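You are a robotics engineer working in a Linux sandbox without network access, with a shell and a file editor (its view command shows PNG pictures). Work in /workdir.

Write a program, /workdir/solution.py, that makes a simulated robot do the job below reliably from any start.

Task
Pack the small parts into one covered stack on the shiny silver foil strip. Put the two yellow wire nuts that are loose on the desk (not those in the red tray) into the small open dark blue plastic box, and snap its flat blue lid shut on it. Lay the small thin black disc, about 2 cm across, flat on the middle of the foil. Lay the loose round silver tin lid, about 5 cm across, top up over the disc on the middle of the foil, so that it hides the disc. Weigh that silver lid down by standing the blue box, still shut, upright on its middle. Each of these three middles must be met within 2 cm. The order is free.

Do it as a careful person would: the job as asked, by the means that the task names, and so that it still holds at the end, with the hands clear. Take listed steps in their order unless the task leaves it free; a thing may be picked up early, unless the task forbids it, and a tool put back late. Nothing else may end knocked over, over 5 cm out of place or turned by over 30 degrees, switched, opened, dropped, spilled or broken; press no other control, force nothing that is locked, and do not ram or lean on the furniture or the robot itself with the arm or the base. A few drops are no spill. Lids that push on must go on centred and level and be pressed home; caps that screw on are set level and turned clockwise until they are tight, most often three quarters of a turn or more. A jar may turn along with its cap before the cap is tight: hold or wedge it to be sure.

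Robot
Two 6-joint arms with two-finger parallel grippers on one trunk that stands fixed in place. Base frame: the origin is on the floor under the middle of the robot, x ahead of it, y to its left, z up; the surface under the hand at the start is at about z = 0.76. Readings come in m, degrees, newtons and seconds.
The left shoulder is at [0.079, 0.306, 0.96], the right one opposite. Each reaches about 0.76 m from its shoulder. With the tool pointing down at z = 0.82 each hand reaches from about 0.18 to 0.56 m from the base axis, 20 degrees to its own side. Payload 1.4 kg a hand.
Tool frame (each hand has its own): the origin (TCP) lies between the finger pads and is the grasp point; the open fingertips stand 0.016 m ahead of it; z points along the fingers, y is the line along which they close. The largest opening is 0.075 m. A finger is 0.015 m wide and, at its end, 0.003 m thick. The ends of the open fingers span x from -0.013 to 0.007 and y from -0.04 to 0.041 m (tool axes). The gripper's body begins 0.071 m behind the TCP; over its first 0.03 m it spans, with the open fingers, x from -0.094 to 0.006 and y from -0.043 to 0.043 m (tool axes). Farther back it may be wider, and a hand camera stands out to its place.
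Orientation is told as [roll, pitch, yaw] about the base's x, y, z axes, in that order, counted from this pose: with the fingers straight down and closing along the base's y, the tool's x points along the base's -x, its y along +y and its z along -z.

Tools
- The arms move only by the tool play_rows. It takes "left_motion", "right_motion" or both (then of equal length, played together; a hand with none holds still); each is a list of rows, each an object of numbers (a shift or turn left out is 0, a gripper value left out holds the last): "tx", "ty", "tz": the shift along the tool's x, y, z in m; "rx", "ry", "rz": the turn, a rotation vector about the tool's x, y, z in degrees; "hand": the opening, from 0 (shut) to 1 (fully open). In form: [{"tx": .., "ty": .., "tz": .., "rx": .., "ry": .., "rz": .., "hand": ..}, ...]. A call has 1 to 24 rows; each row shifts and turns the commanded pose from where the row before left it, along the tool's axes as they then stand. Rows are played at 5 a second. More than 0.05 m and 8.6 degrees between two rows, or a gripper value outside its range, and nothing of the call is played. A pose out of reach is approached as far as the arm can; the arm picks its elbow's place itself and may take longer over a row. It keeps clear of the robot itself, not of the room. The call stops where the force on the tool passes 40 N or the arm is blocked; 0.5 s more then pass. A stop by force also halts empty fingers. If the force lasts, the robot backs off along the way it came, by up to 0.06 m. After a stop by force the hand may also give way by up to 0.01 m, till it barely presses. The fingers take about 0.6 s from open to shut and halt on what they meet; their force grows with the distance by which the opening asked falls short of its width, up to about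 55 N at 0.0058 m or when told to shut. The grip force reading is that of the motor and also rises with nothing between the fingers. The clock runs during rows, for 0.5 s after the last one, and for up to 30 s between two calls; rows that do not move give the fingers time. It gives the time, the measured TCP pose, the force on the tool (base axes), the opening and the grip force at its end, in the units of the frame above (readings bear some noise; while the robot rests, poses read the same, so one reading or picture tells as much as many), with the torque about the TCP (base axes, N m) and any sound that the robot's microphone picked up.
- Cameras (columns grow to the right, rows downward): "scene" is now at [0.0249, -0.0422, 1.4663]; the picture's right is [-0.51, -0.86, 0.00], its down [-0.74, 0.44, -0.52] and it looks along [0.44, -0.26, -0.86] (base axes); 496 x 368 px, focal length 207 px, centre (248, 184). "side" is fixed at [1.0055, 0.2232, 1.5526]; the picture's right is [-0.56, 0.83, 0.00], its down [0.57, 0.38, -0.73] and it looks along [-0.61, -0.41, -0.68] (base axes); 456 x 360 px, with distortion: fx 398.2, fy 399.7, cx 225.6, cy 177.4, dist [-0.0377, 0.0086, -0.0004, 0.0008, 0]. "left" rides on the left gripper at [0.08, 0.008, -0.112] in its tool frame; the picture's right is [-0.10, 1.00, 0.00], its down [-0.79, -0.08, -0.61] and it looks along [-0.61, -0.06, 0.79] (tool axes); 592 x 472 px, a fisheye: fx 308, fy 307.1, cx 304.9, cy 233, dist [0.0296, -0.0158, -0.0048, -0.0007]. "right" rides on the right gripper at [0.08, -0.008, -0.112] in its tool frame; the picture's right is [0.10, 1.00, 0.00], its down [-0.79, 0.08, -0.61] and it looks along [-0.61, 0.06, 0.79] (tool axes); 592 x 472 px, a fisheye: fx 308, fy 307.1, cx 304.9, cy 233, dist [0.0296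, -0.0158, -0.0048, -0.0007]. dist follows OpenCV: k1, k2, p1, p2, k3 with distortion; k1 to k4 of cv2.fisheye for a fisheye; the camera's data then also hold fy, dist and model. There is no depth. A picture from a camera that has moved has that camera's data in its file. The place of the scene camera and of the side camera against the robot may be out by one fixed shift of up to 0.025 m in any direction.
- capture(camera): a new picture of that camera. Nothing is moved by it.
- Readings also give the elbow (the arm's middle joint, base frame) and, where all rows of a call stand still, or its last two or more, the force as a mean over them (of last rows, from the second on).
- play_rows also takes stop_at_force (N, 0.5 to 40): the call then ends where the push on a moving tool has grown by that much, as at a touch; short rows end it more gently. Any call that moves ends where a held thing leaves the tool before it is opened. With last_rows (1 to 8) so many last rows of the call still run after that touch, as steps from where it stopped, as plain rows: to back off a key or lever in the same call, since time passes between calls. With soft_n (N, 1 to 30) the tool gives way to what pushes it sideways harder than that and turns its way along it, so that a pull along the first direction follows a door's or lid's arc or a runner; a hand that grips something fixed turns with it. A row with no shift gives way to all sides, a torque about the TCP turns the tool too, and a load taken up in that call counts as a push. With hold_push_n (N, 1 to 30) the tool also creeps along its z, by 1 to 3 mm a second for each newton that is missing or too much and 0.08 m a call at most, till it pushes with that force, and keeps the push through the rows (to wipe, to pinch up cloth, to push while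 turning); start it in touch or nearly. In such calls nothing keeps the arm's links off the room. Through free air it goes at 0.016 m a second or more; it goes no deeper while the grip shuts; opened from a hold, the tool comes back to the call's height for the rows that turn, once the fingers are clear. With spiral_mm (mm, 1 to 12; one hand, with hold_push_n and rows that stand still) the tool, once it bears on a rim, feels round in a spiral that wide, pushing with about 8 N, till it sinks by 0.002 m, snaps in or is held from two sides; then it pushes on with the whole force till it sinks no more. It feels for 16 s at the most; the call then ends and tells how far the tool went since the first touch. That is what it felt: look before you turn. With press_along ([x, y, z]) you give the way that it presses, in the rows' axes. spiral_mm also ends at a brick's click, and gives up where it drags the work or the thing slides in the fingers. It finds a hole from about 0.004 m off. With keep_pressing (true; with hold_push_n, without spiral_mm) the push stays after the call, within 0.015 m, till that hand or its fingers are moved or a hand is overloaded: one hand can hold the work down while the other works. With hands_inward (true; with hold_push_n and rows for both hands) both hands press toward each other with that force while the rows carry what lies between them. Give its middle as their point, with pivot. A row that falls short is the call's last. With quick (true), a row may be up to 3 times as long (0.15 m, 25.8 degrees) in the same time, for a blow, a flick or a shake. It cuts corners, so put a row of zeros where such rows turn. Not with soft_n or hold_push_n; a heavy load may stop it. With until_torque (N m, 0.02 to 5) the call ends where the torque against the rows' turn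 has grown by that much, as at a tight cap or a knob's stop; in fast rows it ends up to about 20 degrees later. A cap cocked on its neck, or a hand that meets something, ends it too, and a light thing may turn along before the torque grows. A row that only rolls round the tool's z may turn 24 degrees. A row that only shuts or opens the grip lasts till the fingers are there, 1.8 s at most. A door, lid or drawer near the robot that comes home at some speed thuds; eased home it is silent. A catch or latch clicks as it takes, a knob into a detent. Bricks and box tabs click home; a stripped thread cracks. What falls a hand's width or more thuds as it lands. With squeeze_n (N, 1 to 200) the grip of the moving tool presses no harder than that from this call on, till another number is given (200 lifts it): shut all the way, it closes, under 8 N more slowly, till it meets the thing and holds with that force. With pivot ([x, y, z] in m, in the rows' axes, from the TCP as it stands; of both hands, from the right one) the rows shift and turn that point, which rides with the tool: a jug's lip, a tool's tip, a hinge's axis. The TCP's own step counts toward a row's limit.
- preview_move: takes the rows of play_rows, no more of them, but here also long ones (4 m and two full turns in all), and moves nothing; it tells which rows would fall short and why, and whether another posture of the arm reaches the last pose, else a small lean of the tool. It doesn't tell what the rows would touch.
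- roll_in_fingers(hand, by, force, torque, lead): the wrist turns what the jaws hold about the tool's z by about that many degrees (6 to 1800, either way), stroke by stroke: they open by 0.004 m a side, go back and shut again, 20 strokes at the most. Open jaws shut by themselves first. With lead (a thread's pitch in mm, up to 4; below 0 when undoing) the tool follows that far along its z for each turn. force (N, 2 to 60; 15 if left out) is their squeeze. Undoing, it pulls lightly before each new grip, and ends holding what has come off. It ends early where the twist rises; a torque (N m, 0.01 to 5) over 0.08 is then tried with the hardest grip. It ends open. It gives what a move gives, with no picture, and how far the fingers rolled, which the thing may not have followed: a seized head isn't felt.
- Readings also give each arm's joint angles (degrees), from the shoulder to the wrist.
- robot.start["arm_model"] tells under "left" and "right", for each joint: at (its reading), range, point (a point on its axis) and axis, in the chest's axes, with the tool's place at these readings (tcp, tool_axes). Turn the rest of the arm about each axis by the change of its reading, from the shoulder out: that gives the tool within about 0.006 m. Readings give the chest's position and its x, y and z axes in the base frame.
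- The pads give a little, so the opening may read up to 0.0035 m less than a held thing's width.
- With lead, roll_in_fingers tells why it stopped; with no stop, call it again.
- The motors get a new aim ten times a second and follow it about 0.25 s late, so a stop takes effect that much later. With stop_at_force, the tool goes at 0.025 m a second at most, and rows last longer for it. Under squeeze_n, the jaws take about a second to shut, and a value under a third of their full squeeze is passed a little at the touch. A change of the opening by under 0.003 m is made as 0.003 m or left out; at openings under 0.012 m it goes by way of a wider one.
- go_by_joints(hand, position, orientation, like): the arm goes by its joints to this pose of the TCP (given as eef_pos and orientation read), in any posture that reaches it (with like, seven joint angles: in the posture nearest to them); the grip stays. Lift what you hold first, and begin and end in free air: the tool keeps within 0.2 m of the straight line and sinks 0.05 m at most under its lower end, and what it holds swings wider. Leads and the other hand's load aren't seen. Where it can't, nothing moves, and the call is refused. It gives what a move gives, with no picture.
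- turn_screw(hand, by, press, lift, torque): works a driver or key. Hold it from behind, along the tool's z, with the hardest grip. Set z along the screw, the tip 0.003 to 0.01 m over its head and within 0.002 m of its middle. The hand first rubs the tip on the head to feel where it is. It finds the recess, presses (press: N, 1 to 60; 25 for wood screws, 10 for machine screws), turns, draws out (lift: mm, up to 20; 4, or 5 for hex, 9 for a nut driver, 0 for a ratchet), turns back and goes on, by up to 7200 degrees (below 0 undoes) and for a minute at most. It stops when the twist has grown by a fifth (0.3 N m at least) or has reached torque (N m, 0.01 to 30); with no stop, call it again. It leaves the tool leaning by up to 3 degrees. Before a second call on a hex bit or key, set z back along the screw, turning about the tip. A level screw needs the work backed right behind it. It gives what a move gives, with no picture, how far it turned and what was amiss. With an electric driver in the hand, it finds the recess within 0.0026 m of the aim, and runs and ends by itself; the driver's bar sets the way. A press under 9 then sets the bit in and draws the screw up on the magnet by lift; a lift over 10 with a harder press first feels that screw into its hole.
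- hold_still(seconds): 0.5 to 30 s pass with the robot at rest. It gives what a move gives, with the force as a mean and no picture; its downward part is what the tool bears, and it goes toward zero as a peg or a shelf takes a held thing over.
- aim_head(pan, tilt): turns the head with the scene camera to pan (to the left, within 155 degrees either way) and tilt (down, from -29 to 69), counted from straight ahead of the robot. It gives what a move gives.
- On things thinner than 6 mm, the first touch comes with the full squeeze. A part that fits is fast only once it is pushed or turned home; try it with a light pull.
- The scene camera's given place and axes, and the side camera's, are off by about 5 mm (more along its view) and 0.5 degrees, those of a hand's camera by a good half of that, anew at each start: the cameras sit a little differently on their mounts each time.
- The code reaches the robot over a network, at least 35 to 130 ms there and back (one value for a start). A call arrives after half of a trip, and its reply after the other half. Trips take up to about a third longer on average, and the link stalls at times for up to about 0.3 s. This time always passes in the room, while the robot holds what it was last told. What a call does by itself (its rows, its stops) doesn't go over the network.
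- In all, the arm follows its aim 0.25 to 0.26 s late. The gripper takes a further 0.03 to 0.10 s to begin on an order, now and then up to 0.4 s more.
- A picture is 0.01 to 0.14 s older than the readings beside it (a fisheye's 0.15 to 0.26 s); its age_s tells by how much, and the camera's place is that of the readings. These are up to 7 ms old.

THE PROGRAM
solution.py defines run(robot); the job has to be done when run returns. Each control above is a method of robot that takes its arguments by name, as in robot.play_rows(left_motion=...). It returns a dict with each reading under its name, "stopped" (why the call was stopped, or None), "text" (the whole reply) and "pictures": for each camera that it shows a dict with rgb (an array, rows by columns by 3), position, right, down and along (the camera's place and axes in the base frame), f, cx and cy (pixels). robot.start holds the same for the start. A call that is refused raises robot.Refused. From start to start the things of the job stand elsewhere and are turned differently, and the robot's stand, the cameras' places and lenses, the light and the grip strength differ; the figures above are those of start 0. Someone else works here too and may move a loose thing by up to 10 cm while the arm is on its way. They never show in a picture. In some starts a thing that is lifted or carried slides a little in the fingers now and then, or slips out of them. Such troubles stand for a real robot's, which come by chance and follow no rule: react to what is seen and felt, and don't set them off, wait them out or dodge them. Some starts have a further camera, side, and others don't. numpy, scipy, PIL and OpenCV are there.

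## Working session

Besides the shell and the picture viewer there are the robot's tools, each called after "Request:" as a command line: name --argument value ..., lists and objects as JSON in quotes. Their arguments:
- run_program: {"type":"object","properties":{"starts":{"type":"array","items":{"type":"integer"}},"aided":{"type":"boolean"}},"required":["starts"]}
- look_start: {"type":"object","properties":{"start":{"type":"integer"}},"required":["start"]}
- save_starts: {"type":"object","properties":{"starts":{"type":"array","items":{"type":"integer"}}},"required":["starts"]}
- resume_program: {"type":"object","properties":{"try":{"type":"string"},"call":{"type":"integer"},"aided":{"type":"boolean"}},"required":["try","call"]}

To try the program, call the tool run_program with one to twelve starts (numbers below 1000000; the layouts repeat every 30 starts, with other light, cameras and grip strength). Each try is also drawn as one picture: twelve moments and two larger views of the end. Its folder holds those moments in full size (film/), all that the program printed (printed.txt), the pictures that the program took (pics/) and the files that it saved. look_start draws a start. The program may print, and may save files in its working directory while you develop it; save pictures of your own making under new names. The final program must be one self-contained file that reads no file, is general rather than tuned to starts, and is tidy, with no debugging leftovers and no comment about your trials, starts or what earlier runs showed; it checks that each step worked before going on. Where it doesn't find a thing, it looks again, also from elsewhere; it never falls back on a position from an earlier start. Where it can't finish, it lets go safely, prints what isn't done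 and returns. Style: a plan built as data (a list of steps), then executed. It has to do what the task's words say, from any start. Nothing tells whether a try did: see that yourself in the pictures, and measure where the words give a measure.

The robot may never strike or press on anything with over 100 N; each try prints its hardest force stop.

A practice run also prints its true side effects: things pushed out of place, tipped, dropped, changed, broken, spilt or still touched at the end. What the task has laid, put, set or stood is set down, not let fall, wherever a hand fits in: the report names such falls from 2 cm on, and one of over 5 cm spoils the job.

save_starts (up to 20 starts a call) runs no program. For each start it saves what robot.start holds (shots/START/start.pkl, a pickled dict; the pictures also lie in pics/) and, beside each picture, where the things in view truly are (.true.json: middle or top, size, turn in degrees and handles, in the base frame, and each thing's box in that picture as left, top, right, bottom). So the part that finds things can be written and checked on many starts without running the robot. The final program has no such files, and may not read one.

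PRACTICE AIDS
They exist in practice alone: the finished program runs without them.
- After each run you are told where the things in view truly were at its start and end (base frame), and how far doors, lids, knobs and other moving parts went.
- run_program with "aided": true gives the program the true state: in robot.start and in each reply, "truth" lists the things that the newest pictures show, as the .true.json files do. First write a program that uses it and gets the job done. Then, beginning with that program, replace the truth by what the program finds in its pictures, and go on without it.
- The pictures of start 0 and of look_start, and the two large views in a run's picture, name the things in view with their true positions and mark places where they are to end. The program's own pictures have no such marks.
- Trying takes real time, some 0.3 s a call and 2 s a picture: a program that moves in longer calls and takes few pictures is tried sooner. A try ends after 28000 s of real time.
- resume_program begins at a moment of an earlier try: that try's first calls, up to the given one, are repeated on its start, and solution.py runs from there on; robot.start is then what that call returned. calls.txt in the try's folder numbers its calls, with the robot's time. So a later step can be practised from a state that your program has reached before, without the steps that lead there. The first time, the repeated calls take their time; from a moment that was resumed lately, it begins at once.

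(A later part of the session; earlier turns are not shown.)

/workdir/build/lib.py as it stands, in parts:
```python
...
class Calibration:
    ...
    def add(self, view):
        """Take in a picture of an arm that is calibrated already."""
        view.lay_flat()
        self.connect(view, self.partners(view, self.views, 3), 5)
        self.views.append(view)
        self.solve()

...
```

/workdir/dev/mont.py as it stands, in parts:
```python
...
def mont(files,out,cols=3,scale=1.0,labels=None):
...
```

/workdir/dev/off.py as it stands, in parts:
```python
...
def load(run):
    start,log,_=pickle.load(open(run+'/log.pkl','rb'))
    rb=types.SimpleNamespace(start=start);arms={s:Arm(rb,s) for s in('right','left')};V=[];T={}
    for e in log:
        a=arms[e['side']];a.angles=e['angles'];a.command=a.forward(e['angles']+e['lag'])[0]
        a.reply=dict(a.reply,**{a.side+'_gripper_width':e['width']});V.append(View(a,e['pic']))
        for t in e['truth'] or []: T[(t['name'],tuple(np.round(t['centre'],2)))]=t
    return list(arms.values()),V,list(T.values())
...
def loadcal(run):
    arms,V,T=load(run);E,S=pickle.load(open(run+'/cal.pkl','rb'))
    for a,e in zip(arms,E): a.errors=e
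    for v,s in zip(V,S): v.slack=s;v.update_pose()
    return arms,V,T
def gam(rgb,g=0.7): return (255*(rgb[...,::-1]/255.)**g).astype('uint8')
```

View /workdir/start0/pics/000_scene.png

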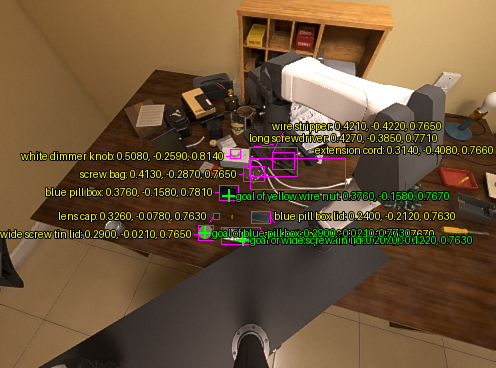

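```bash
cd /workdir; cat dev/lay.py; cat dev/mont.py; cat dev/exp5.py; ls shots/0 shots/0/pics; python3 dev/lay.py | head -50
```

```text
import json,pickle,glob,os
for s in range(40):
    T={}
    nuts=[]
    for f in glob.glob(f'shots/{s}/pics/*.true.json'):
        for t in json.load(open(f))['things']:
            if t['name']=='yellow wire nut':
                if not any(n['centre']==t['centre'] for n in nuts): nuts.append(t)
            else: T[t['name']]=t
    d=pickle.load(open(f'shots/{s}/start.pkl','rb'))
    def c(n):
        if n not in T: return 'None'
        t=T[n]; return '%.3f %.3f y%s'%(t['centre'][0],t['centre'][1],t.get('yaw',''))
    print(s,'box',c('blue pill box'),'| lid',c('blue pill box lid'),'| disc',c('lens cap'),'| tin',c('wide screw tin lid'),'| foil',c('antistatic bag'),'| nuts',[(n['centre'],n['tilt']) for n in nuts], list(d['pictures']), d['head pan, tilt'])
import sys,cv2,numpy as np
def mont(files,out,cols=3,scale=1.0,labels=None):
    ims=[cv2.imread(f) if isinstance(f,str) else f for f in files]
    ims=[cv2.resize(i,None,fx=scale,fy=scale,interpolation=cv2.INTER_CUBIC if scale>1 else cv2.INTER_AREA) for i in ims]
    h=max(i.shape[0] for i in ims);w=max(i.shape[1] for i in ims)
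    rows=(len(ims)+cols-1)//cols
    M=np.zeros((rows*h,cols*w,3),np.uint8)
    for k,i in enumerate(ims):
        r,c=divmod(k,cols);M[r*h:r*h+i.shape[0],c*w:c*w+i.shape[1]]=i
        lab=labels[k] if labels else (files[k][-28:] if isinstance(files[k],str) else str(k))
        cv2.putText(M,lab,(c*w+3,r*h+14),0,0.45,(0,255,0),1)
    cv2.imwrite(out,M)
if __name__=='__main__':
    mont(sys.argv[4:],sys.argv[1],int(sys.argv[2]),float(sys.argv[3]))
import re
def run(robot):
    g=R2(robot)
    g.go('left',[0.28,0.42,0.99],[0,0,0]);g.go('right',[0.3,-0.14,0.9],[0,0,0])
    def ok(p,o,hand):
        A=g.cmd['right'];B=pose(Rm(o),[0.32,p[1],0.9]);C=pose(Rm(o),[0.32,p[1],p[2]]);D=pose(Rm(o),p)
        rows=g.rows(A,B,n=1)+g.rows(B,C,n=1)+g.rows(C,D,n=1)
        if hand is not None:
            for r in rows: r['hand']=hand
        return robot.preview_move(right_motion=rows)['text']
    t0=time.time()
    g.note(ok([0.3,-0.14,0.773],[0,0,0],1));g.note(ok([0.1,-0.14,0.773],[0,0,0],1))
    def limit(y,z,o,hand):
        lo,hi=0.14,0.268
        for i in range(6):
            m=(lo+hi)/2
            if 'short' in ok([m,y,z],o,hand): lo=m
            else: hi=m
        return int(round(hi*1000))
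    yaws=[-60,-45,-30,-15,0,15,30,45,60,75,90,120]
    g.note(yaws)
    g.note('row hand 0.3',[limit(-0.12,0.773,[0,0,y],0.3) for y in yaws[::3]])
    for hand in (1,0.8,0.4):
        g.hand('right',hand)
        g.note(hand,[limit(-0.12,0.773,[0,0,y],None) for y in yaws])
    g.note('z.80',[limit(-0.12,0.80,[0,0,y],None) for y in yaws[::2]])
    g.note('z.85',[limit(-0.12,0.85,[0,0,y],None) for y in yaws[::2]])
    g.note('y-.2',[limit(-0.2,0.773,[0,0,y],None) for y in yaws[::2]])
    g.note(g.r['time_s'],time.time()-t0)
shots/0:
pics
start.pkl

shots/0/pics:
000_left.json
000_left.png
000_left.true.json
000_right.json
000_right.png
000_right.true.json
000_scene.json
000_scene.png
000_scene.true.json
000_side.json
000_side.png
000_side.true.json
0 box 0.376 -0.158 y-135.0 | lid 0.240 -0.212 y-135.0 | disc 0.326 -0.078 y-115.0 | tin 0.290 -0.021 y-135.0 | foil 0.208 -0.123 y | nuts [([0.392, 0.072, 0.769], 0), ([0.291, -0.127, 0.769], 0)] ['scene', 'right', 'left', 'side'] [-30.8, 59.0]
1 box 0.305 0.060 y-90.0 | lid 0.320 -0.080 y-90.0 | disc 0.192 0.218 y81.0 | tin 0.220 0.090 y-90.0 | foil 0.234 -0.040 y | nuts [([0.301, 0.32, 0.769], 0), ([0.345, 0.009, 0.769], 0)] ['scene', 'right', 'left', 'side'] [-1.6, 58.3]
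2 box 0.328 -0.029 y-90.0 | lid 0.320 -0.180 y-90.0 | disc 0.253 0.140 y-18.0 | tin 0.220 -0.010 y-90.0 | foil 0.234 -0.140 y | nuts [([0.378, 0.223, 0.769], 0), ([0.308, 0.09, 0.769], 0)] ['scene', 'right', 'left', 'side'] [4.9, 61.9]
3 box 0.357 -0.072 y-90.0 | lid 0.320 -0.180 y-90.0 | disc 0.297 0.119 y17.0 | tin 0.220 -0.010 y-90.0 | foil 0.234 -0.140 y | nuts [([0.31, 0.19, 0.769], 0), ([0.354, 0.078, 0.769], 0)] ['scene', 'right', 'left', 'side'] [14.9, 63.0]
4 box 0.328 -0.079 y-90.0 | lid 0.320 -0.180 y-90.0 | disc 0.374 -0.025 y-84.0 | tin 0.220 -0.010 y-90.0 | foil 0.234 -0.140 y | nuts [([0.334, 0.272, 0.769], 0), ([0.383, 0.143, 0.769], 0)] ['scene', 'right', 'left', 'side'] [-5.6, 56.9]
5 box 0.343 -0.100 y-135.0 | lid 0.240 -0.212 y-135.0 | disc 0.393 -0.048 y52.0 | tin 0.290 -0.021 y-135.0 | foil 0.208 -0.123 y | nuts [([0.523, 0.009, 0.769], 0), ([0.33, -0.05, 0.769], 0)] ['scene', 'right', 'left', 'side'] [2.8, 64.3]
6 box 0.334 0.011 y-90.0 | lid 0.320 -0.130 y-90.0 | disc 0.311 0.203 y-92.0 | tin 0.220 0.040 y-90.0 | foil 0.234 -0.090 y | nuts [([0.283, 0.163, 0.769], 0), ([0.229, 0.144, 0.769], 0)] ['scene', 'right', 'left', 'side'] [-1.1, 62.2]
7 box 0.313 -0.163 y-135.0 | lid 0.240 -0.283 y-135.0 | disc 0.484 -0.129 y-153.0 | tin 0.290 -0.092 y-135.0 | foil 0.208 -0.194 y | nuts [([0.438, 0.01, 0.769], 0), ([0.366, -0.088, 0.769], 0)] ['scene', 'right', 'left', 'side'] [-14.3, 53.7]
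8 box 0.328 -0.161 y-135.0 | lid 0.240 -0.212 y-135.0 | disc 0.357 0.124 y65.0 | tin 0.290 -0.021 y-135.0 | foil 0.208 -0.123 y | nuts [([0.381, -0.057, 0.769], 0), ([0.32, -0.098, 0.769], 0)] ['scene', 'right', 'left', 'side'] [-24.3, 56.8]
9 box 0.368 0.010 y-90.0 | lid 0.320 -0.130 y-90.0 | disc 0.252 0.139 y-76.0 | tin 0.220 0.040 y-90.0 | foil 0.234 -0.090 y | nuts [([0.301, 0.054, 0.769], 0), ([0.294, 0.121, 0.769], 0)] ['scene', 'right', 'left', 'side'] [-9.9, 59.4]
10 box 0.382 -0.061 y-90.0 | lid 0.320 -0.180 y-90.0 | disc 0.334 0.169 y178.0 | tin 0.220 -0.010 y-90.0 | foil 0.234 -0.140 y | nuts [([0.366, 0.146, 0.769], 0), ([0.333, 0.087, 0.769], 0)] ['scene', 'right', 'left', 'side'] [-13.1, 62.8]
11 box 0.383 -0.161 y-135.0 | lid 0.240 -0.212 y-135.0 | disc 0.359 -0.066 y24.0 | tin 0.290 -0.021 y-135.0 | foil 0.208 -0.123 y | nuts [([0.499, -0.021, 0.769], 0), ([0.399, 0.007, 0.769], 0)] ['scene', 'right', 'left', 'side'] [-30.9, 60.8]
12 box 0.379 -0.081 y-90.0 | lid 0.320 -0.180 y-90.0 | disc 0.214 0.143 y71.0 | tin 0.220 -0.010 y-90.0 | foil 0.234 -0.140 y | nuts [([0.263, 0.214, 0.769], 0), ([0.328, 0.127, 0.769], 0)] ['scene', 'right', 'left', 'side'] [-13.3, 57.8]
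13 box 0.317 -0.071 y-135.0 | lid 0.240 -0.212 y-135.0 | disc 0.431 -0.003 y141.0 | tin 0.290 -0.021 y-135.0 | foil 0.208 -0.123 y | nuts [([0.421, 0.11, 0.769], 0), ([0.334, 0.004, 0.769], 0)] ['scene', 'right', 'left', 'side'] [-23.7, 54.7]
14 box 0.373 -0.045 y-90.0 | lid 0.320 -0.180 y-90.0 | disc 0.369 0.090 y2.0 | tin 0.220 -0.010 y-90.0 | foil 0.234 -0.140 y | nuts [([0.292, 0.096, 0.769], 0), ([0.312, 0.011, 0.769], 0)] ['scene', 'right', 'left', 'side'] [-16.6, 68.1]
15 box 0.381 0.034 y-90.0 | lid 0.320 -0.080 y-90.0 | disc 0.233 0.244 y23.0 | tin 0.220 0.090 y-90.0 | foil 0.234 -0.040 y | nuts [([0.357, 0.208, 0.769], 0), ([0.286, 0.103, 0.769], 0)] ['scene', 'right', 'left', 'side'] [25.9, 65.8]
16 box 0.350 -0.076 y-90.0 | lid 0.320 -0.180 y-90.0 | disc 0.311 0.150 y-94.0 | tin 0.220 -0.010 y-90.0 | foil 0.234 -0.140 y | nuts [([0.279, 0.209, 0.769], 0), ([0.306, -0.031, 0.769], 0)] ['scene', 'right', 'left', 'side'] [-2.7, 58.6]
17 box 0.320 -0.101 y-135.0 | lid 0.240 -0.212 y-135.0 | disc 0.328 0.033 y-25.0 | tin 0.290 -0.021 y-135.0 | foil 0.208 -0.123 y | nuts [([0.409, -0.131, 0.769], 0), ([0.433, -0.088, 0.769], 0)] ['scene', 'right', 'left', 'side'] [-17.5, 59.4]
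18 box 0.335 -0.021 y-90.0 | lid 0.320 -0.130 y-90.0 | disc 0.301 0.182 y76.0 | tin 0.220 0.040 y-90.0 | foil 0.234 -0.090 y | nuts [([0.299, 0.12, 0.769], 0), ([0.314, 0.055, 0.769], 0)] ['scene', 'right', 'left', 'side'] [-2.0, 61.7]
19 box 0.334 -0.023 y-90.0 | lid 0.320 -0.130 y-90.0 | disc 0.276 0.183 y-13.0 | tin 0.220 0.040 y-90.0 | foil 0.234 -0.090 y | nuts [([0.375, 0.302, 0.769], 0), ([0.297, 0.032, 0.769], 0)] ['scene', 'right', 'left', 'side'] [-0.2, 56.8]
20 box 0.345 -0.033 y-90.0 | lid 0.320 -0.180 y-90.0 | disc 0.293 -0.067 y70.0 | tin 0.220 -0.010 y-90.0 | foil 0.234 -0.140 y | nuts [([0.258, 0.184, 0.769], 0), ([0.246, 0.048, 0.769], 0)] ['scene', 'right', 'left', 'side'] [-17.7, 60.8]
21 box 0.362 0.133 y-90.0 | lid 0.320 0.020 y-90.0 | disc 0.301 0.229 y170.0 | tin 0.220 0.190 y-90.0 | foil 0.234 0.060 y | nuts [([0.342, 0.475, 0.769], 0), ([0.341, 0.374, 0.769], 0)] ['scene', 'right', 'left', 'side'] [22.8, 57.2]
22 box 0.316 -0.047 y-90.0 | lid 0.320 -0.180 y-90.0 | disc 0.314 0.180 y84.0 | tin 0.220 -0.010 y-90.0 | foil 0.234 -0.140 y | nuts [([0.277, 0.181, 0.769], 0), ([0.233, 0.067, 0.769], 0)] ['scene', 'right', 'left', 'side'] [14.5, 65.4]
23 box 0.375 -0.059 y-90.0 | lid 0.320 -0.180 y-90.0 | disc 0.288 0.121 y-179.0 | tin 0.220 -0.010 y-90.0 | foil 0.234 -0.140 y | nuts [([0.285, 0.035, 0.769], 0), ([0.315, 0.157, 0.769], 0)] ['scene', 'right', 'left', 'side'] [-15.5, 57.1]
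24 box 0.318 -0.041 y-90.0 | lid 0.320 -0.180 y-90.0 | disc 0.285 0.116 y-78.0 | tin 0.220 -0.010 y-90.0 | foil 0.234 -0.140 y | nuts [([0.239, 0.171, 0.769], 0), ([0.362, 0.017, 0.769], 0)] ['scene', 'right', 'left', 'side'] [-19.4, 64.2]
25 box 0.361 -0.063 y-90.0 | lid 0.320 -0.180 y-90.0 | disc 0.251 0.101 y106.0 | tin 0.220 -0.010 y-90.0 | foil 0.234 -0.140 y | nuts [([0.326, 0.087, 0.769], 0), ([0.297, 0.113, 0.769], 0)] ['scene', 'right', 'left', 'side'] [-9.6, 54.0]
26 box 0.371 -0.049 y-90.0 | lid 0.320 -0.180 y-90.0 | disc 0.310 0.140 y104.0 | tin 0.220 -0.010 y-90.0 | foil 0.234 -0.140 y | nuts [([0.384, 0.064, 0.769], 0), ([0.382, 0.016, 0.769], 0)] ['scene', 'right', 'left', 'side'] [13.5, 54.0]
27 box 0.360 -0.100 y-90.0 | lid 0.320 -0.230 y-90.0 | disc 0.280 -0.093 y-163.0 | tin 0.220 -0.060 y-90.0 | foil 0.234 -0.190 y | nuts [([0.282, 0.003, 0.769], 0), ([0.37, 0.056, 0.769], 0)] ['scene', 'right', 'left', 'side'] [-13.2, 60.6]
28 box 0.312 -0.053 y-90.0 | lid 0.320 -0.180 y-90.0 | disc 0.269 0.006 y-1.0 | tin 0.220 -0.010 y-90.0 | foil 0.234 -0.140 y | nuts [([0.325, 0.177, 0.769], 0), ([0.296, 0.069, 0.769], 0)] ['scene', 'right', 'left', 'side'] [-7.2, 55.9]
29 box 0.310 -0.078 y-135.0 | lid 0.240 -0.212 y-135.0 | disc 0.323 -0.158 y-40.0 | tin 0.290 -0.021 y-135.0 | foil 0.208 -0.123 y | nuts [([0.571, 0.047, 0.769], 0), ([0.452, 0.011, 0.769], 0)] ['scene', 'right', 'left', 'side'] [-23.6, 54.2]
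30 box 0.376 -0.158 y-135.0 | lid 0.240 -0.212 y-135.0 | disc 0.326 -0.078 y-115.0 | tin 0.290 -0.021 y-135.0 | foil 0.208 -0.123 y | nuts [([0.392, 0.072, 0.769], 0), ([0.291, -0.127, 0.769], 0)] ['scene', 'right', 'left', 'side'] [5.7, 66.1]
31 box 0.305 0.060 y-90.0 | lid 0.320 -0.080 y-90.0 | disc 0.192 0.218 y81.0 | tin 0.220 0.090 y-90.0 | foil 0.234 -0.040 y | nuts [([0.301, 0.32, 0.769], 0), ([0.345, 0.009, 0.769], 0)] ['scene', 'right', 'left', 'side'] [-0.7, 59.7]
32 box 0.328 -0.029 y-90.0 | lid 0.320 -0.180 y-90.0 | disc 0.253 0.140 y-17.0 | tin 0.220 -0.010 y-90.0 | foil 0.234 -0.140 y | nuts [([0.378, 0.223, 0.769], 0), ([0.308, 0.09, 0.769], 0)] ['scene', 'right', 'left', 'side'] [-6.8, 56.0]
33 box 0.357 -0.072 y-90.0 | lid 0.320 -0.180 y-90.0 | disc 0.297 0.119 y17.0 | tin 0.220 -0.010 y-90.0 | foil 0.234 -0.140 y | nuts [([0.31, 0.19, 0.769], 0), ([0.354, 0.078, 0.769], 0)] ['scene', 'right', 'left', 'side'] [2.2, 60.7]
34 box 0.328 -0.079 y-90.0 | lid 0.320 -0.180 y-90.0 | disc 0.374 -0.025 y-84.0 | tin 0.220 -0.010 y-90.0 | foil 0.234 -0.140 y | nuts [([0.334, 0.272, 0.769], 0), ([0.383, 0.143, 0.769], 0)] ['scene', 'right', 'left', 'side'] [-6.2, 54.0]
35 box 0.343 -0.100 y-135.0 | lid 0.240 -0.212 y-135.0 | disc 0.393 -0.048 y52.0 | tin 0.290 -0.021 y-135.0 | foil 0.208 -0.123 y | nuts [([0.523, 0.009, 0.769], 0), ([0.33, -0.05, 0.769], 0)] ['scene', 'right', 'left', 'side'] [5.8, 64.3]
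36 box 0.334 0.011 y-90.0 | lid 0.320 -0.130 y-90.0 | disc 0.311 0.203 y-92.0 | tin 0.220 0.040 y-90.0 | foil 0.234 -0.090 y | nuts [([0.283, 0.163, 0.769], 0), ([0.229, 0.144, 0.769], 0)] ['scene', 'right', 'left', 'side'] [-1.5, 57.0]
37 box 0.313 -0.163 y-135.0 | lid 0.240 -0.283 y-135.0 | disc 0.484 -0.129 y-153.0 | tin 0.290 -0.092 y-135.0 | foil 0.208 -0.194 y | nuts [([0.438, 0.01, 0.769], 0), ([0.366, -0.088, 0.769], 0)] ['scene', 'right', 'left', 'side'] [-21.4, 53.2]
38 box 0.328 -0.161 y-135.0 | lid 0.240 -0.212 y-135.0 | disc 0.357 0.124 y65.0 | tin 0.290 -0.021 y-135.0 | foil 0.208 -0.123 y | nuts [([0.381, -0.057, 0.769], 0), ([0.32, -0.098, 0.769], 0)] ['scene', 'right', 'left', 'side'] [-19.9, 56.5]
39 box 0.368 0.010 y-90.0 | lid 0.320 -0.130 y-90.0 | disc 0.252 0.139 y-76.0 | tin 0.220 0.040 y-90.0 | foil 0.234 -0.090 y | nuts [([0.301, 0.054, 0.769], 0), ([0.294, 0.121, 0.769], 0)] ['scene', 'right', 'left', 'side'] [7.5, 56.6]
```

```bash
cd /workdir; cat > dev/v1.py <<'E'
from off import *
arms,V,T=loadcal('runs/010_start'+sys.argv[1])
idx=[int(a) for a in sys.argv[2:]]
mont([gam(V[i].rgb) for i in idx],'view/a.png',3,0.8,[f'{i} {V[i].arm.side}' for i in idx])
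for t in T: print(t['name'],t['centre'],t.get('size'))
E
python3 dev/v1.py 0 2 4 5 7 9 11
```

```text
yellow wire nut [0.392, 0.072, 0.769] [0.011, 0.011, 0.018]
blue pill box [0.376, -0.158, 0.781] [0.064, 0.03, 0.042]
yellow wire nut [0.291, -0.127, 0.769] [0.011, 0.011, 0.018]
lens cap [0.326, -0.078, 0.763] [0.022, 0.022, 0.006]
antistatic bag [0.208, -0.123, 0.767] None
wide screw tin lid [0.29, -0.021, 0.765] [0.051, 0.05, 0.01]
blue pill box lid [0.24, -0.212, 0.763] [0.066, 0.032, 0.006]
extension cord [0.314, -0.408, 0.766] None
screw bag [0.413, -0.287, 0.765] None
mounting screw [0.41, -0.3, 0.762] [0.022, 0.006, 0.006]
mounting screw [0.413, -0.29, 0.763] [0.022, 0.006, 0.006]
mounting screw [0.417, -0.28, 0.763] [0.022, 0.006, 0.006]
long screwdriver [0.427, -0.385, 0.771] [0.232, 0.026, 0.023]
clamp strap [0.467, -0.313, 0.785] None
white dimmer knob [0.508, -0.259, 0.814] None
wire stripper [0.421, -0.422, 0.765] [0.144, 0.03, 0.011]
white dimmer [0.508, -0.259, 0.793] [0.114, 0.069, 0.026]
white metal box [0.503, -0.265, 0.78] [0.128, 0.068, 0.041]
loyalty card [0.522, -0.148, 0.76] [0.086, 0.054, 0.001]
wide screw tin [0.456, 0.238, 0.779] [0.049, 0.049, 0.038]
near clamp screw [0.458, -0.306, 0.787] None
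second plate screw [0.533, -0.226, 0.806] None
plastic vial [0.616, -0.109, 0.764] [0.049, 0.007, 0.007]
black patch cable [0.653, 0.041, 0.763] None
first plate screw [0.483, -0.292, 0.806] None
far clamp screw [0.477, -0.32, 0.787] None
wire stripper handle [0.408, -0.449, 0.765] None
extension cord [0.189, -0.476, 0.764] None
spinner wheel [0.408, -0.501, 0.767] None
fidget spinner [0.408, -0.501, 0.767] [0.019, 0.019, 0.014]
```

View /workdir/view/a.png

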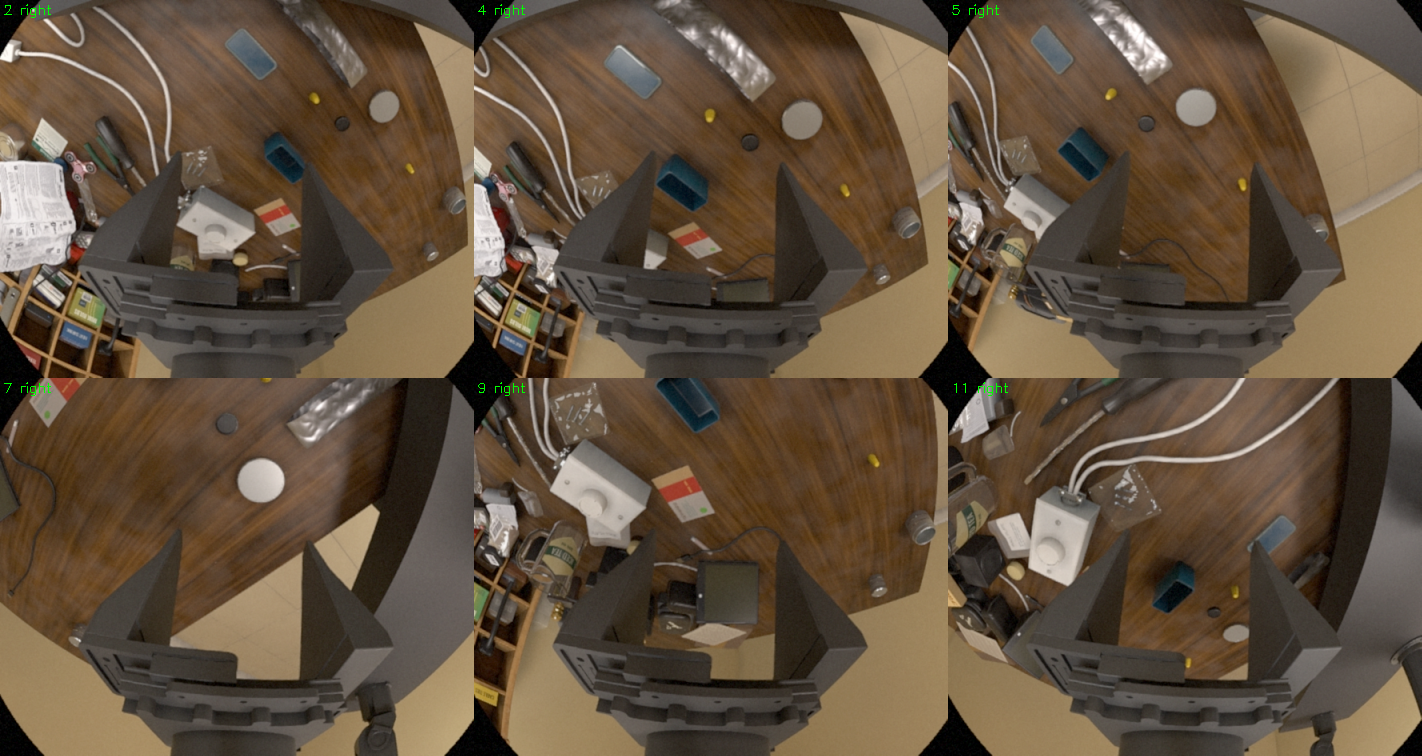

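```bash
cd /workdir; free -g; df -h . | tail -1; du -sh runs; ls runs/008_start2 runs/007_start2; for r in 006 007 008; do echo == $r; grep -i -E "snap|heard" runs/${r}_start2/*.txt | cut -c1-260 | head -8; done; cat dev/exp4.py | head -70; cat > dev/v2.py <<'E'
import pickle,glob,numpy as np
for r in sorted(glob.glob('runs/01*/log.pkl')):
    start,log,_=pickle.load(open(r,'rb'));T={}
    for e in log:
        for t in e['truth'] or []: T.setdefault(t['name'],set()).add(tuple(np.round(t['centre'],2)))
    print(r,{k:v for k,v in T.items() if len(v)>(2 if k=='yellow wire nut' else 1) and k in('yellow wire nut','blue pill box','blue pill box lid','wide screw tin lid','lens cap','antistatic bag')})
print([k for k in start])
E
python3 dev/v2.py
```

```text
               total        used        free      shared  buff/cache   available
Mem:               3           0           3           0           0           3
Swap:              0           0           0
/dev/vda        252G  2.0G   80G   3% /
460M	runs
runs/007_start2:
calls.txt
film
film.png
log.pkl
notes.txt
pics
printed.txt
solution.py

runs/008_start2:
calls.txt
film
film.png
log.pkl
notes.txt
pics
printed.txt
solution.py
== 006
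== 007
== 008
runs/008_start2/notes.txt:push 16 61.0 tcp [ 0.3312 -0.0325  0.815 ] F [0.2, -0.1, 16.5] w 0.0651 16.5  {'heard': 'snap'} []
def run(robot):
    g=R2(robot);T={t['name']:np.array(t['centre']) for t in robot.start['truth']}
    NUT,BOX,LID,DISC,TIN,FOIL='yellow wire nut','blue pill box','blue pill box lid','lens cap','wide screw tin lid','antistatic bag'
    P=lambda c,z:np.array([c[0],c[1],z])
    def pick(c,o,opening,name,sq,z=0.773):
        c=c-(Rm(o)@[-0.003,0,0])
        g.hand('right',opening/0.075)
        g.to(P(c,0.87),o);g.to(P(c,0.82),o);g.to(P(c,0.80),o);g.to(P(c,0.786),o);g.to(P(c,z),o,step=0.005);g.st('down')
        g.hand('right',0,squeeze_n=sq);g.st('shut')
        g.to(P(c,z+0.03),o,step=0.01);g.to(P(c,0.87),o);g.look('lifted '+name,[name])
    def over(c,name,z,o):
        p=P(c,z);g.to(P(c,0.87),o);g.to(p+[0,0,0.012],o);g.cap('right','x');g.r=dict(g.r,truth=g.log[-1][1]['truth'])
        off=np.array(g.truth(name)['centre'])-g.true()[:3,3];g.note('off',off.round(4));p=P(c-off,z);g.to(p,o);return p
    try:
        g.go('left',[0.28,0.42,0.99],[0,0,0])
        o=[0,0,0];b=T[BOX]
        pick(T[LID],o,0.075,LID,20)
        for dx in [0.004,0.003,0.002,0.001,0]:
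            p=over(b+[dx,0,0],LID,0.826,o)
            g.to(p-[0,0,0.005],o,step=0.003);g.to(p-[0,0,0.013],o,step=0.003);g.look(f'lid touch {dx}',[LID,BOX])
            for F in (8,16,25): g.push(F)
            g.look('lid pressed',[LID,BOX]);z=g.truth(LID)['centre'][2]-g.truth(BOX)['centre'][2];g.push(1)
            g.to(p+[0,0,0.005],o,step=0.005);g.look('lid up',[LID,BOX])
            b=np.array(g.truth(BOX)['centre'])
            if b[2]>0.784: break
        g.to(p-[0,0,0.013],o,step=0.003);g.hand('right',1);g.to(p+[0,0,0.05],o);g.look('lid left',[LID,BOX])
        f=T[FOIL]
        pick(T[DISC],[0,0,30],0.045,DISC,15)
        o=[0,0,90];g.to(P(f,0.87),[0,0,45]);g.to(P(f,0.87),o);g.to(P(f,0.81),o);g.look('disc over',[DISC,FOIL])
        for z in (0.79,0.775): g.to(P(f,z),o,step=0.005);g.look('disc on',[DISC,FOIL])
        g.hand('right',0.36);g.look('disc free',[DISC,FOIL]);g.to(P(f,0.80),o,step=0.003);g.to(P(f,0.85),o);g.look('disc left',[DISC,FOIL],1)
        g.to(P(f,0.87),o);pick(T[TIN],o,0.075,TIN,20)
        g.to(P(f,0.87),o);g.to(P(f,0.82),o);g.look('tin over',[DISC,FOIL,TIN])
        for z in (0.79,0.777): g.to(P(f,z),o,step=0.005);g.look('tin on',[DISC,FOIL,TIN])
        g.hand('right',0.8);g.look('tin free',[DISC,FOIL,TIN]);g.to(P(f,0.80),o,step=0.003);g.to(P(f,0.85),o);g.look('tin left',[DISC,FOIL,TIN],1)
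    finally:
        g.save()
runs/010_start0/log.pkl {}
runs/010_start1/log.pkl {}
runs/010_start21/log.pkl {}
runs/010_start29/log.pkl {}
runs/010_start38/log.pkl {}
runs/010_start7/log.pkl {}
['stopped', 'text', 'time_s', 'left_eef_pos', 'left_orientation', 'left_force', 'left_moment', 'left_gripper_width', 'left_gripper_force', 'left_joint angles', 'left_elbow', 'right_eef_pos', 'right_orientation', 'right_force', 'right_moment', 'right_gripper_width', 'right_gripper_force', 'right_joint angles', 'right_elbow', 'chest position', 'chest axes', 'head pan, tilt', 'truth', 'pictures', 'arm_model']
```

```bash
cd /workdir; tail -32 runs/008_start2/notes.txt | cut -c1-330; grep -n "def push" -A14 dev/rig1.py dev/exp*.py | head -30
```

```text
     {'name': 'lens cap', 'centre': [0.242, -0.14, 0.764], 'yaw': 43.0, 'tilt': 0, 'foot_top_z': [0.761, 0.768]}
     {'name': 'antistatic bag', 'centre': [0.234, -0.138, 0.763], 'corners': [[0.252, -0.211, 0.767], [0.253, -0.066, 0.767], [0.213, -0.064, 0.767], [0.213, -0.211, 0.768]], 'top_z': 0.77, 'own_corners': [[0.213, -0.064, 0.767], [0.213, -0.211, 0.768], [0.252, -0.211, 0.767], [0.253, -0.066, 0.767]], 'lies_open': 1.0}
disc free 102.8 tcp [ 0.2343 -0.1397  0.7771] F [-1.9, 0.0, 5.6] w 0.0268 0.0  {} []
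     {'name': 'lens cap', 'centre': [0.24, -0.14, 0.764], 'yaw': 43.0, 'tilt': 2, 'foot_top_z': [0.76, 0.767]}
     {'name': 'antistatic bag', 'centre': [0.232, -0.138, 0.763], 'corners': [[0.25, -0.211, 0.767], [0.25, -0.066, 0.767], [0.211, -0.065, 0.767], [0.211, -0.211, 0.768]], 'top_z': 0.771, 'own_corners': [[0.211, -0.065, 0.767], [0.211, -0.211, 0.768], [0.25, -0.211, 0.767], [0.25, -0.066, 0.767]], 'lies_open': 1.0}
disc left 108.1 tcp [ 0.2342 -0.1402  0.8503] F [-0.7, -1.4, -1.9] w 0.0268 0.0  {} []
     {'name': 'lens cap', 'centre': [0.239, -0.142, 0.764], 'yaw': 44.0, 'tilt': 4, 'foot_top_z': [0.76, 0.769]}
     {'name': 'antistatic bag', 'centre': [0.23, -0.141, 0.764], 'corners': [[0.249, -0.214, 0.765], [0.248, -0.067, 0.765], [0.209, -0.067, 0.768], [0.21, -0.214, 0.768]], 'top_z': 0.771, 'own_corners': [[0.209, -0.067, 0.768], [0.21, -0.214, 0.768], [0.249, -0.214, 0.765], [0.248, -0.067, 0.765]], 'lies_open': 1.0}
down 115.4 tcp [ 0.2195 -0.0126  0.8385] F [0.6, 0.0, 2.1] w 0.075 0.0  {} []
shut 120.6 tcp [ 0.2183 -0.015   0.8343] F [0.2, -1.8, 0.6] w 0.0 0.2  {} []
lifted wide screw tin lid 124.2 tcp [ 0.221  -0.0107  0.9363] F [0.2, -0.2, -0.8] w 0.0 0.0  {} []
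     {'name': 'wide screw tin lid', 'centre': [0.22, -0.01, 0.765], 'yaw': -90.0, 'tilt': 0, 'foot_top_z': [0.76, 0.77]}
tin over 128.0 tcp [ 0.2334 -0.14    0.8851] F [-0.9, -0.3, 2.2] w 0.0 0.0  {} []
     {'name': 'lens cap', 'centre': [0.239, -0.142, 0.764], 'yaw': 44.0, 'tilt': 4, 'foot_top_z': [0.76, 0.769]}
     {'name': 'antistatic bag', 'centre': [0.23, -0.141, 0.764], 'corners': [[0.249, -0.214, 0.765], [0.248, -0.067, 0.765], [0.209, -0.067, 0.768], [0.21, -0.214, 0.768]], 'top_z': 0.771, 'own_corners': [[0.209, -0.067, 0.768], [0.21, -0.214, 0.768], [0.249, -0.214, 0.765], [0.248, -0.067, 0.765]], 'lies_open': 1.0}
     {'name': 'wide screw tin lid', 'centre': [0.22, -0.01, 0.765], 'yaw': -90.0, 'tilt': 0, 'foot_top_z': [0.76, 0.77]}
tin on 131.1 tcp [ 0.2329 -0.1404  0.8546] F [0.1, 0.1, 1.3] w 0.0 0.1  {} []
     {'name': 'lens cap', 'centre': [0.239, -0.142, 0.764], 'yaw': 44.0, 'tilt': 4, 'foot_top_z': [0.76, 0.769]}
     {'name': 'antistatic bag', 'centre': [0.23, -0.141, 0.764], 'corners': [[0.249, -0.214, 0.765], [0.248, -0.067, 0.765], [0.209, -0.067, 0.768], [0.21, -0.214, 0.768]], 'top_z': 0.771, 'own_corners': [[0.209, -0.067, 0.768], [0.21, -0.214, 0.768], [0.249, -0.214, 0.765], [0.248, -0.067, 0.765]], 'lies_open': 1.0}
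     {'name': 'wide screw tin lid', 'centre': [0.22, -0.01, 0.765], 'yaw': -90.0, 'tilt': 0, 'foot_top_z': [0.76, 0.77]}
tin on 133.5 tcp [ 0.2331 -0.1401  0.8428] F [-0.6, -0.4, 1.1] w 0.0 0.0  {} []
     {'name': 'lens cap', 'centre': [0.239, -0.142, 0.764], 'yaw': 44.0, 'tilt': 4, 'foot_top_z': [0.76, 0.769]}
     {'name': 'antistatic bag', 'centre': [0.23, -0.141, 0.764], 'corners': [[0.249, -0.214, 0.765], [0.248, -0.067, 0.765], [0.209, -0.067, 0.768], [0.21, -0.214, 0.768]], 'top_z': 0.771, 'own_corners': [[0.209, -0.067, 0.768], [0.21, -0.214, 0.768], [0.249, -0.214, 0.765], [0.248, -0.067, 0.765]], 'lies_open': 1.0}
     {'name': 'wide screw tin lid', 'centre': [0.22, -0.01, 0.765], 'yaw': -90.0, 'tilt': 0, 'foot_top_z': [0.76, 0.77]}
tin free 135.9 tcp [ 0.2319 -0.1412  0.8406] F [1.6, 0.7, 0.2] w 0.0603 0.0  {} []
     {'name': 'lens cap', 'centre': [0.239, -0.142, 0.764], 'yaw': 44.0, 'tilt': 4, 'foot_top_z': [0.76, 0.769]}
     {'name': 'antistatic bag', 'centre': [0.23, -0.141, 0.764], 'corners': [[0.249, -0.214, 0.765], [0.248, -0.067, 0.765], [0.209, -0.067, 0.768], [0.21, -0.214, 0.768]], 'top_z': 0.771, 'own_corners': [[0.209, -0.067, 0.768], [0.21, -0.214, 0.768], [0.249, -0.214, 0.765], [0.248, -0.067, 0.765]], 'lies_open': 1.0}
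     {'name': 'wide screw tin lid', 'centre': [0.22, -0.01, 0.765], 'yaw': -90.0, 'tilt': 0, 'foot_top_z': [0.76, 0.77]}
tin left 140.4 tcp [ 0.2311 -0.1428  0.9084] F [0.2, -0.5, -2.0] w 0.0603 0.0  {} []
     {'name': 'lens cap', 'centre': [0.239, -0.142, 0.764], 'yaw': 44.0, 'tilt': 4, 'foot_top_z': [0.76, 0.769]}
     {'name': 'antistatic bag', 'centre': [0.23, -0.141, 0.764], 'corners': [[0.249, -0.214, 0.765], [0.248, -0.067, 0.765], [0.209, -0.067, 0.768], [0.21, -0.214, 0.768]], 'top_z': 0.771, 'own_corners': [[0.209, -0.067, 0.768], [0.21, -0.214, 0.768], [0.249, -0.214, 0.765], [0.248, -0.067, 0.765]], 'lies_open': 1.0}
     {'name': 'wide screw tin lid', 'centre': [0.22, -0.01, 0.765], 'yaw': -90.0, 'tilt': 0, 'foot_top_z': [0.76, 0.77]}
dev/rig1.py:45:    def push(s,F,n=4,base=None,tag='push'):
dev/rig1.py-46-        ch=s.ch[s.h];q=s.q() if base is None else base;_,Jm=ch.fk(q,True)
dev/rig1.py-47-        tau=Jm.T@np.array([0,0,-F,0,0,0.]);qc=q+tau/np.array([80,80,80,10,10,10.])
dev/rig1.py-48-        r=s.play(ch.fk(qc),tag,n=n);s.st(f'push {F}');return r
dev/rig1.py-49-    def truth(s,name):
dev/rig1.py-50-        return [t for t in s.r['truth'] if t['name']==name][0]
```

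```bash
cd /workdir; grep -n -E "push|lid (touch|pressed|up|left)|pill box" runs/008_start2/notes.txt | cut -c1-200 | tail -28
```

```text
21:     {'name': 'blue pill box', 'centre': [0.329, -0.03, 0.781], 'yaw': -91.0, 'tilt': 0, 'foot_top_z': [0.76, 0.802]}
22:     {'name': 'blue pill box lid', 'centre': [0.334, -0.028, 0.805], 'yaw': -89.0, 'tilt': 0, 'foot_top_z': [0.802, 0.808]}
23:push 8 41.9 tcp [ 0.3355 -0.0311  0.816 ] F [1.0, 1.3, 9.0] w 0.0651 16.5  {} []
24:push 16 43.3 tcp [ 0.335  -0.0316  0.8147] F [1.7, 1.2, 14.5] w 0.0651 16.3  {} []
25:push 25 44.8 tcp [ 0.3343 -0.0318  0.8132] F [0.1, 0.2, 23.3] w 0.0651 16.1  {} []
26:lid pressed 45.9 tcp [ 0.3341 -0.0318  0.8132] F [0.4, 1.0, 23.4] w 0.0651 16.7  {} []
27:     {'name': 'blue pill box', 'centre': [0.328, -0.031, 0.781], 'yaw': -92.0, 'tilt': 0, 'foot_top_z': [0.76, 0.802]}
28:     {'name': 'blue pill box lid', 'centre': [0.333, -0.029, 0.805], 'yaw': -89.0, 'tilt': 0, 'foot_top_z': [0.802, 0.807]}
29:push 1 47.4 tcp [ 0.3348 -0.0313  0.8171] F [-3.4, -2.6, 2.3] w 0.0651 16.5  {} []
30:lid up 50.3 tcp [ 0.3342 -0.0326  0.8297] F [1.6, -0.3, -2.1] w 0.0651 16.7  {} []
31:     {'name': 'blue pill box', 'centre': [0.328, -0.031, 0.781], 'yaw': -92.0, 'tilt': 0, 'foot_top_z': [0.76, 0.802]}
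32:     {'name': 'blue pill box lid', 'centre': [0.332, -0.03, 0.817], 'yaw': -89.0, 'tilt': 1, 'foot_top_z': [0.813, 0.82]}
34:lid touch 0.002 58.0 tcp [ 0.3321 -0.0311  0.8179] F [1.8, 3.1, 5.2] w 0.0651 16.3  {} []
35:     {'name': 'blue pill box', 'centre': [0.33, -0.03, 0.781], 'yaw': -92.0, 'tilt': 0, 'foot_top_z': [0.76, 0.802]}
36:     {'name': 'blue pill box lid', 'centre': [0.33, -0.03, 0.806], 'yaw': -89.0, 'tilt': 0, 'foot_top_z': [0.803, 0.809]}
37:push 8 59.6 tcp [ 0.3319 -0.032   0.8168] F [2.4, 2.5, 9.1] w 0.0651 16.7  {} []
38:push 16 61.0 tcp [ 0.3312 -0.0325  0.815 ] F [0.2, -0.1, 16.5] w 0.0651 16.5  {'heard': 'snap'} []
39:push 25 62.4 tcp [ 0.3304 -0.0329  0.813 ] F [0.0, 0.5, 24.2] w 0.0651 17.0  {} []
40:lid pressed 63.5 tcp [ 0.3303 -0.0329  0.813 ] F [1.0, 0.3, 23.9] w 0.0651 16.0  {} []
41:     {'name': 'blue pill box', 'centre': [0.33, -0.03, 0.781], 'yaw': -92.0, 'tilt': 0, 'foot_top_z': [0.76, 0.802]}
42:     {'name': 'blue pill box lid', 'centre': [0.33, -0.03, 0.805], 'yaw': -89.0, 'tilt': 0, 'foot_top_z': [0.802, 0.808]}
43:push 1 65.0 tcp [ 0.3309 -0.0321  0.8169] F [-3.6, -3.1, 3.2] w 0.0651 17.3  {} []
44:lid up 67.9 tcp [ 0.3309 -0.0334  0.8287] F [-0.2, 0.6, -3.3] w 0.0651 16.2  {} []
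45:     {'name': 'blue pill box', 'centre': [0.329, -0.032, 0.792], 'yaw': -92.0, 'tilt': 1, 'foot_top_z': [0.77, 0.813]}
46:     {'name': 'blue pill box lid', 'centre': [0.329, -0.031, 0.816], 'yaw': -89.0, 'tilt': 1, 'foot_top_z': [0.812, 0.819]}
47:lid left 73.8 tcp [ 0.3317 -0.0325  0.8748] F [-0.7, -0.3, -2.0] w 0.075 0.1  {} []
48:     {'name': 'blue pill box', 'centre': [0.329, -0.035, 0.781], 'yaw': -92.0, 'tilt': 0, 'foot_top_z': [0.76, 0.802]}
49:     {'name': 'blue pill box lid', 'centre': [0.329, -0.035, 0.805], 'yaw': -89.0, 'tilt': 0, 'foot_top_z': [0.802, 0.808]}
```

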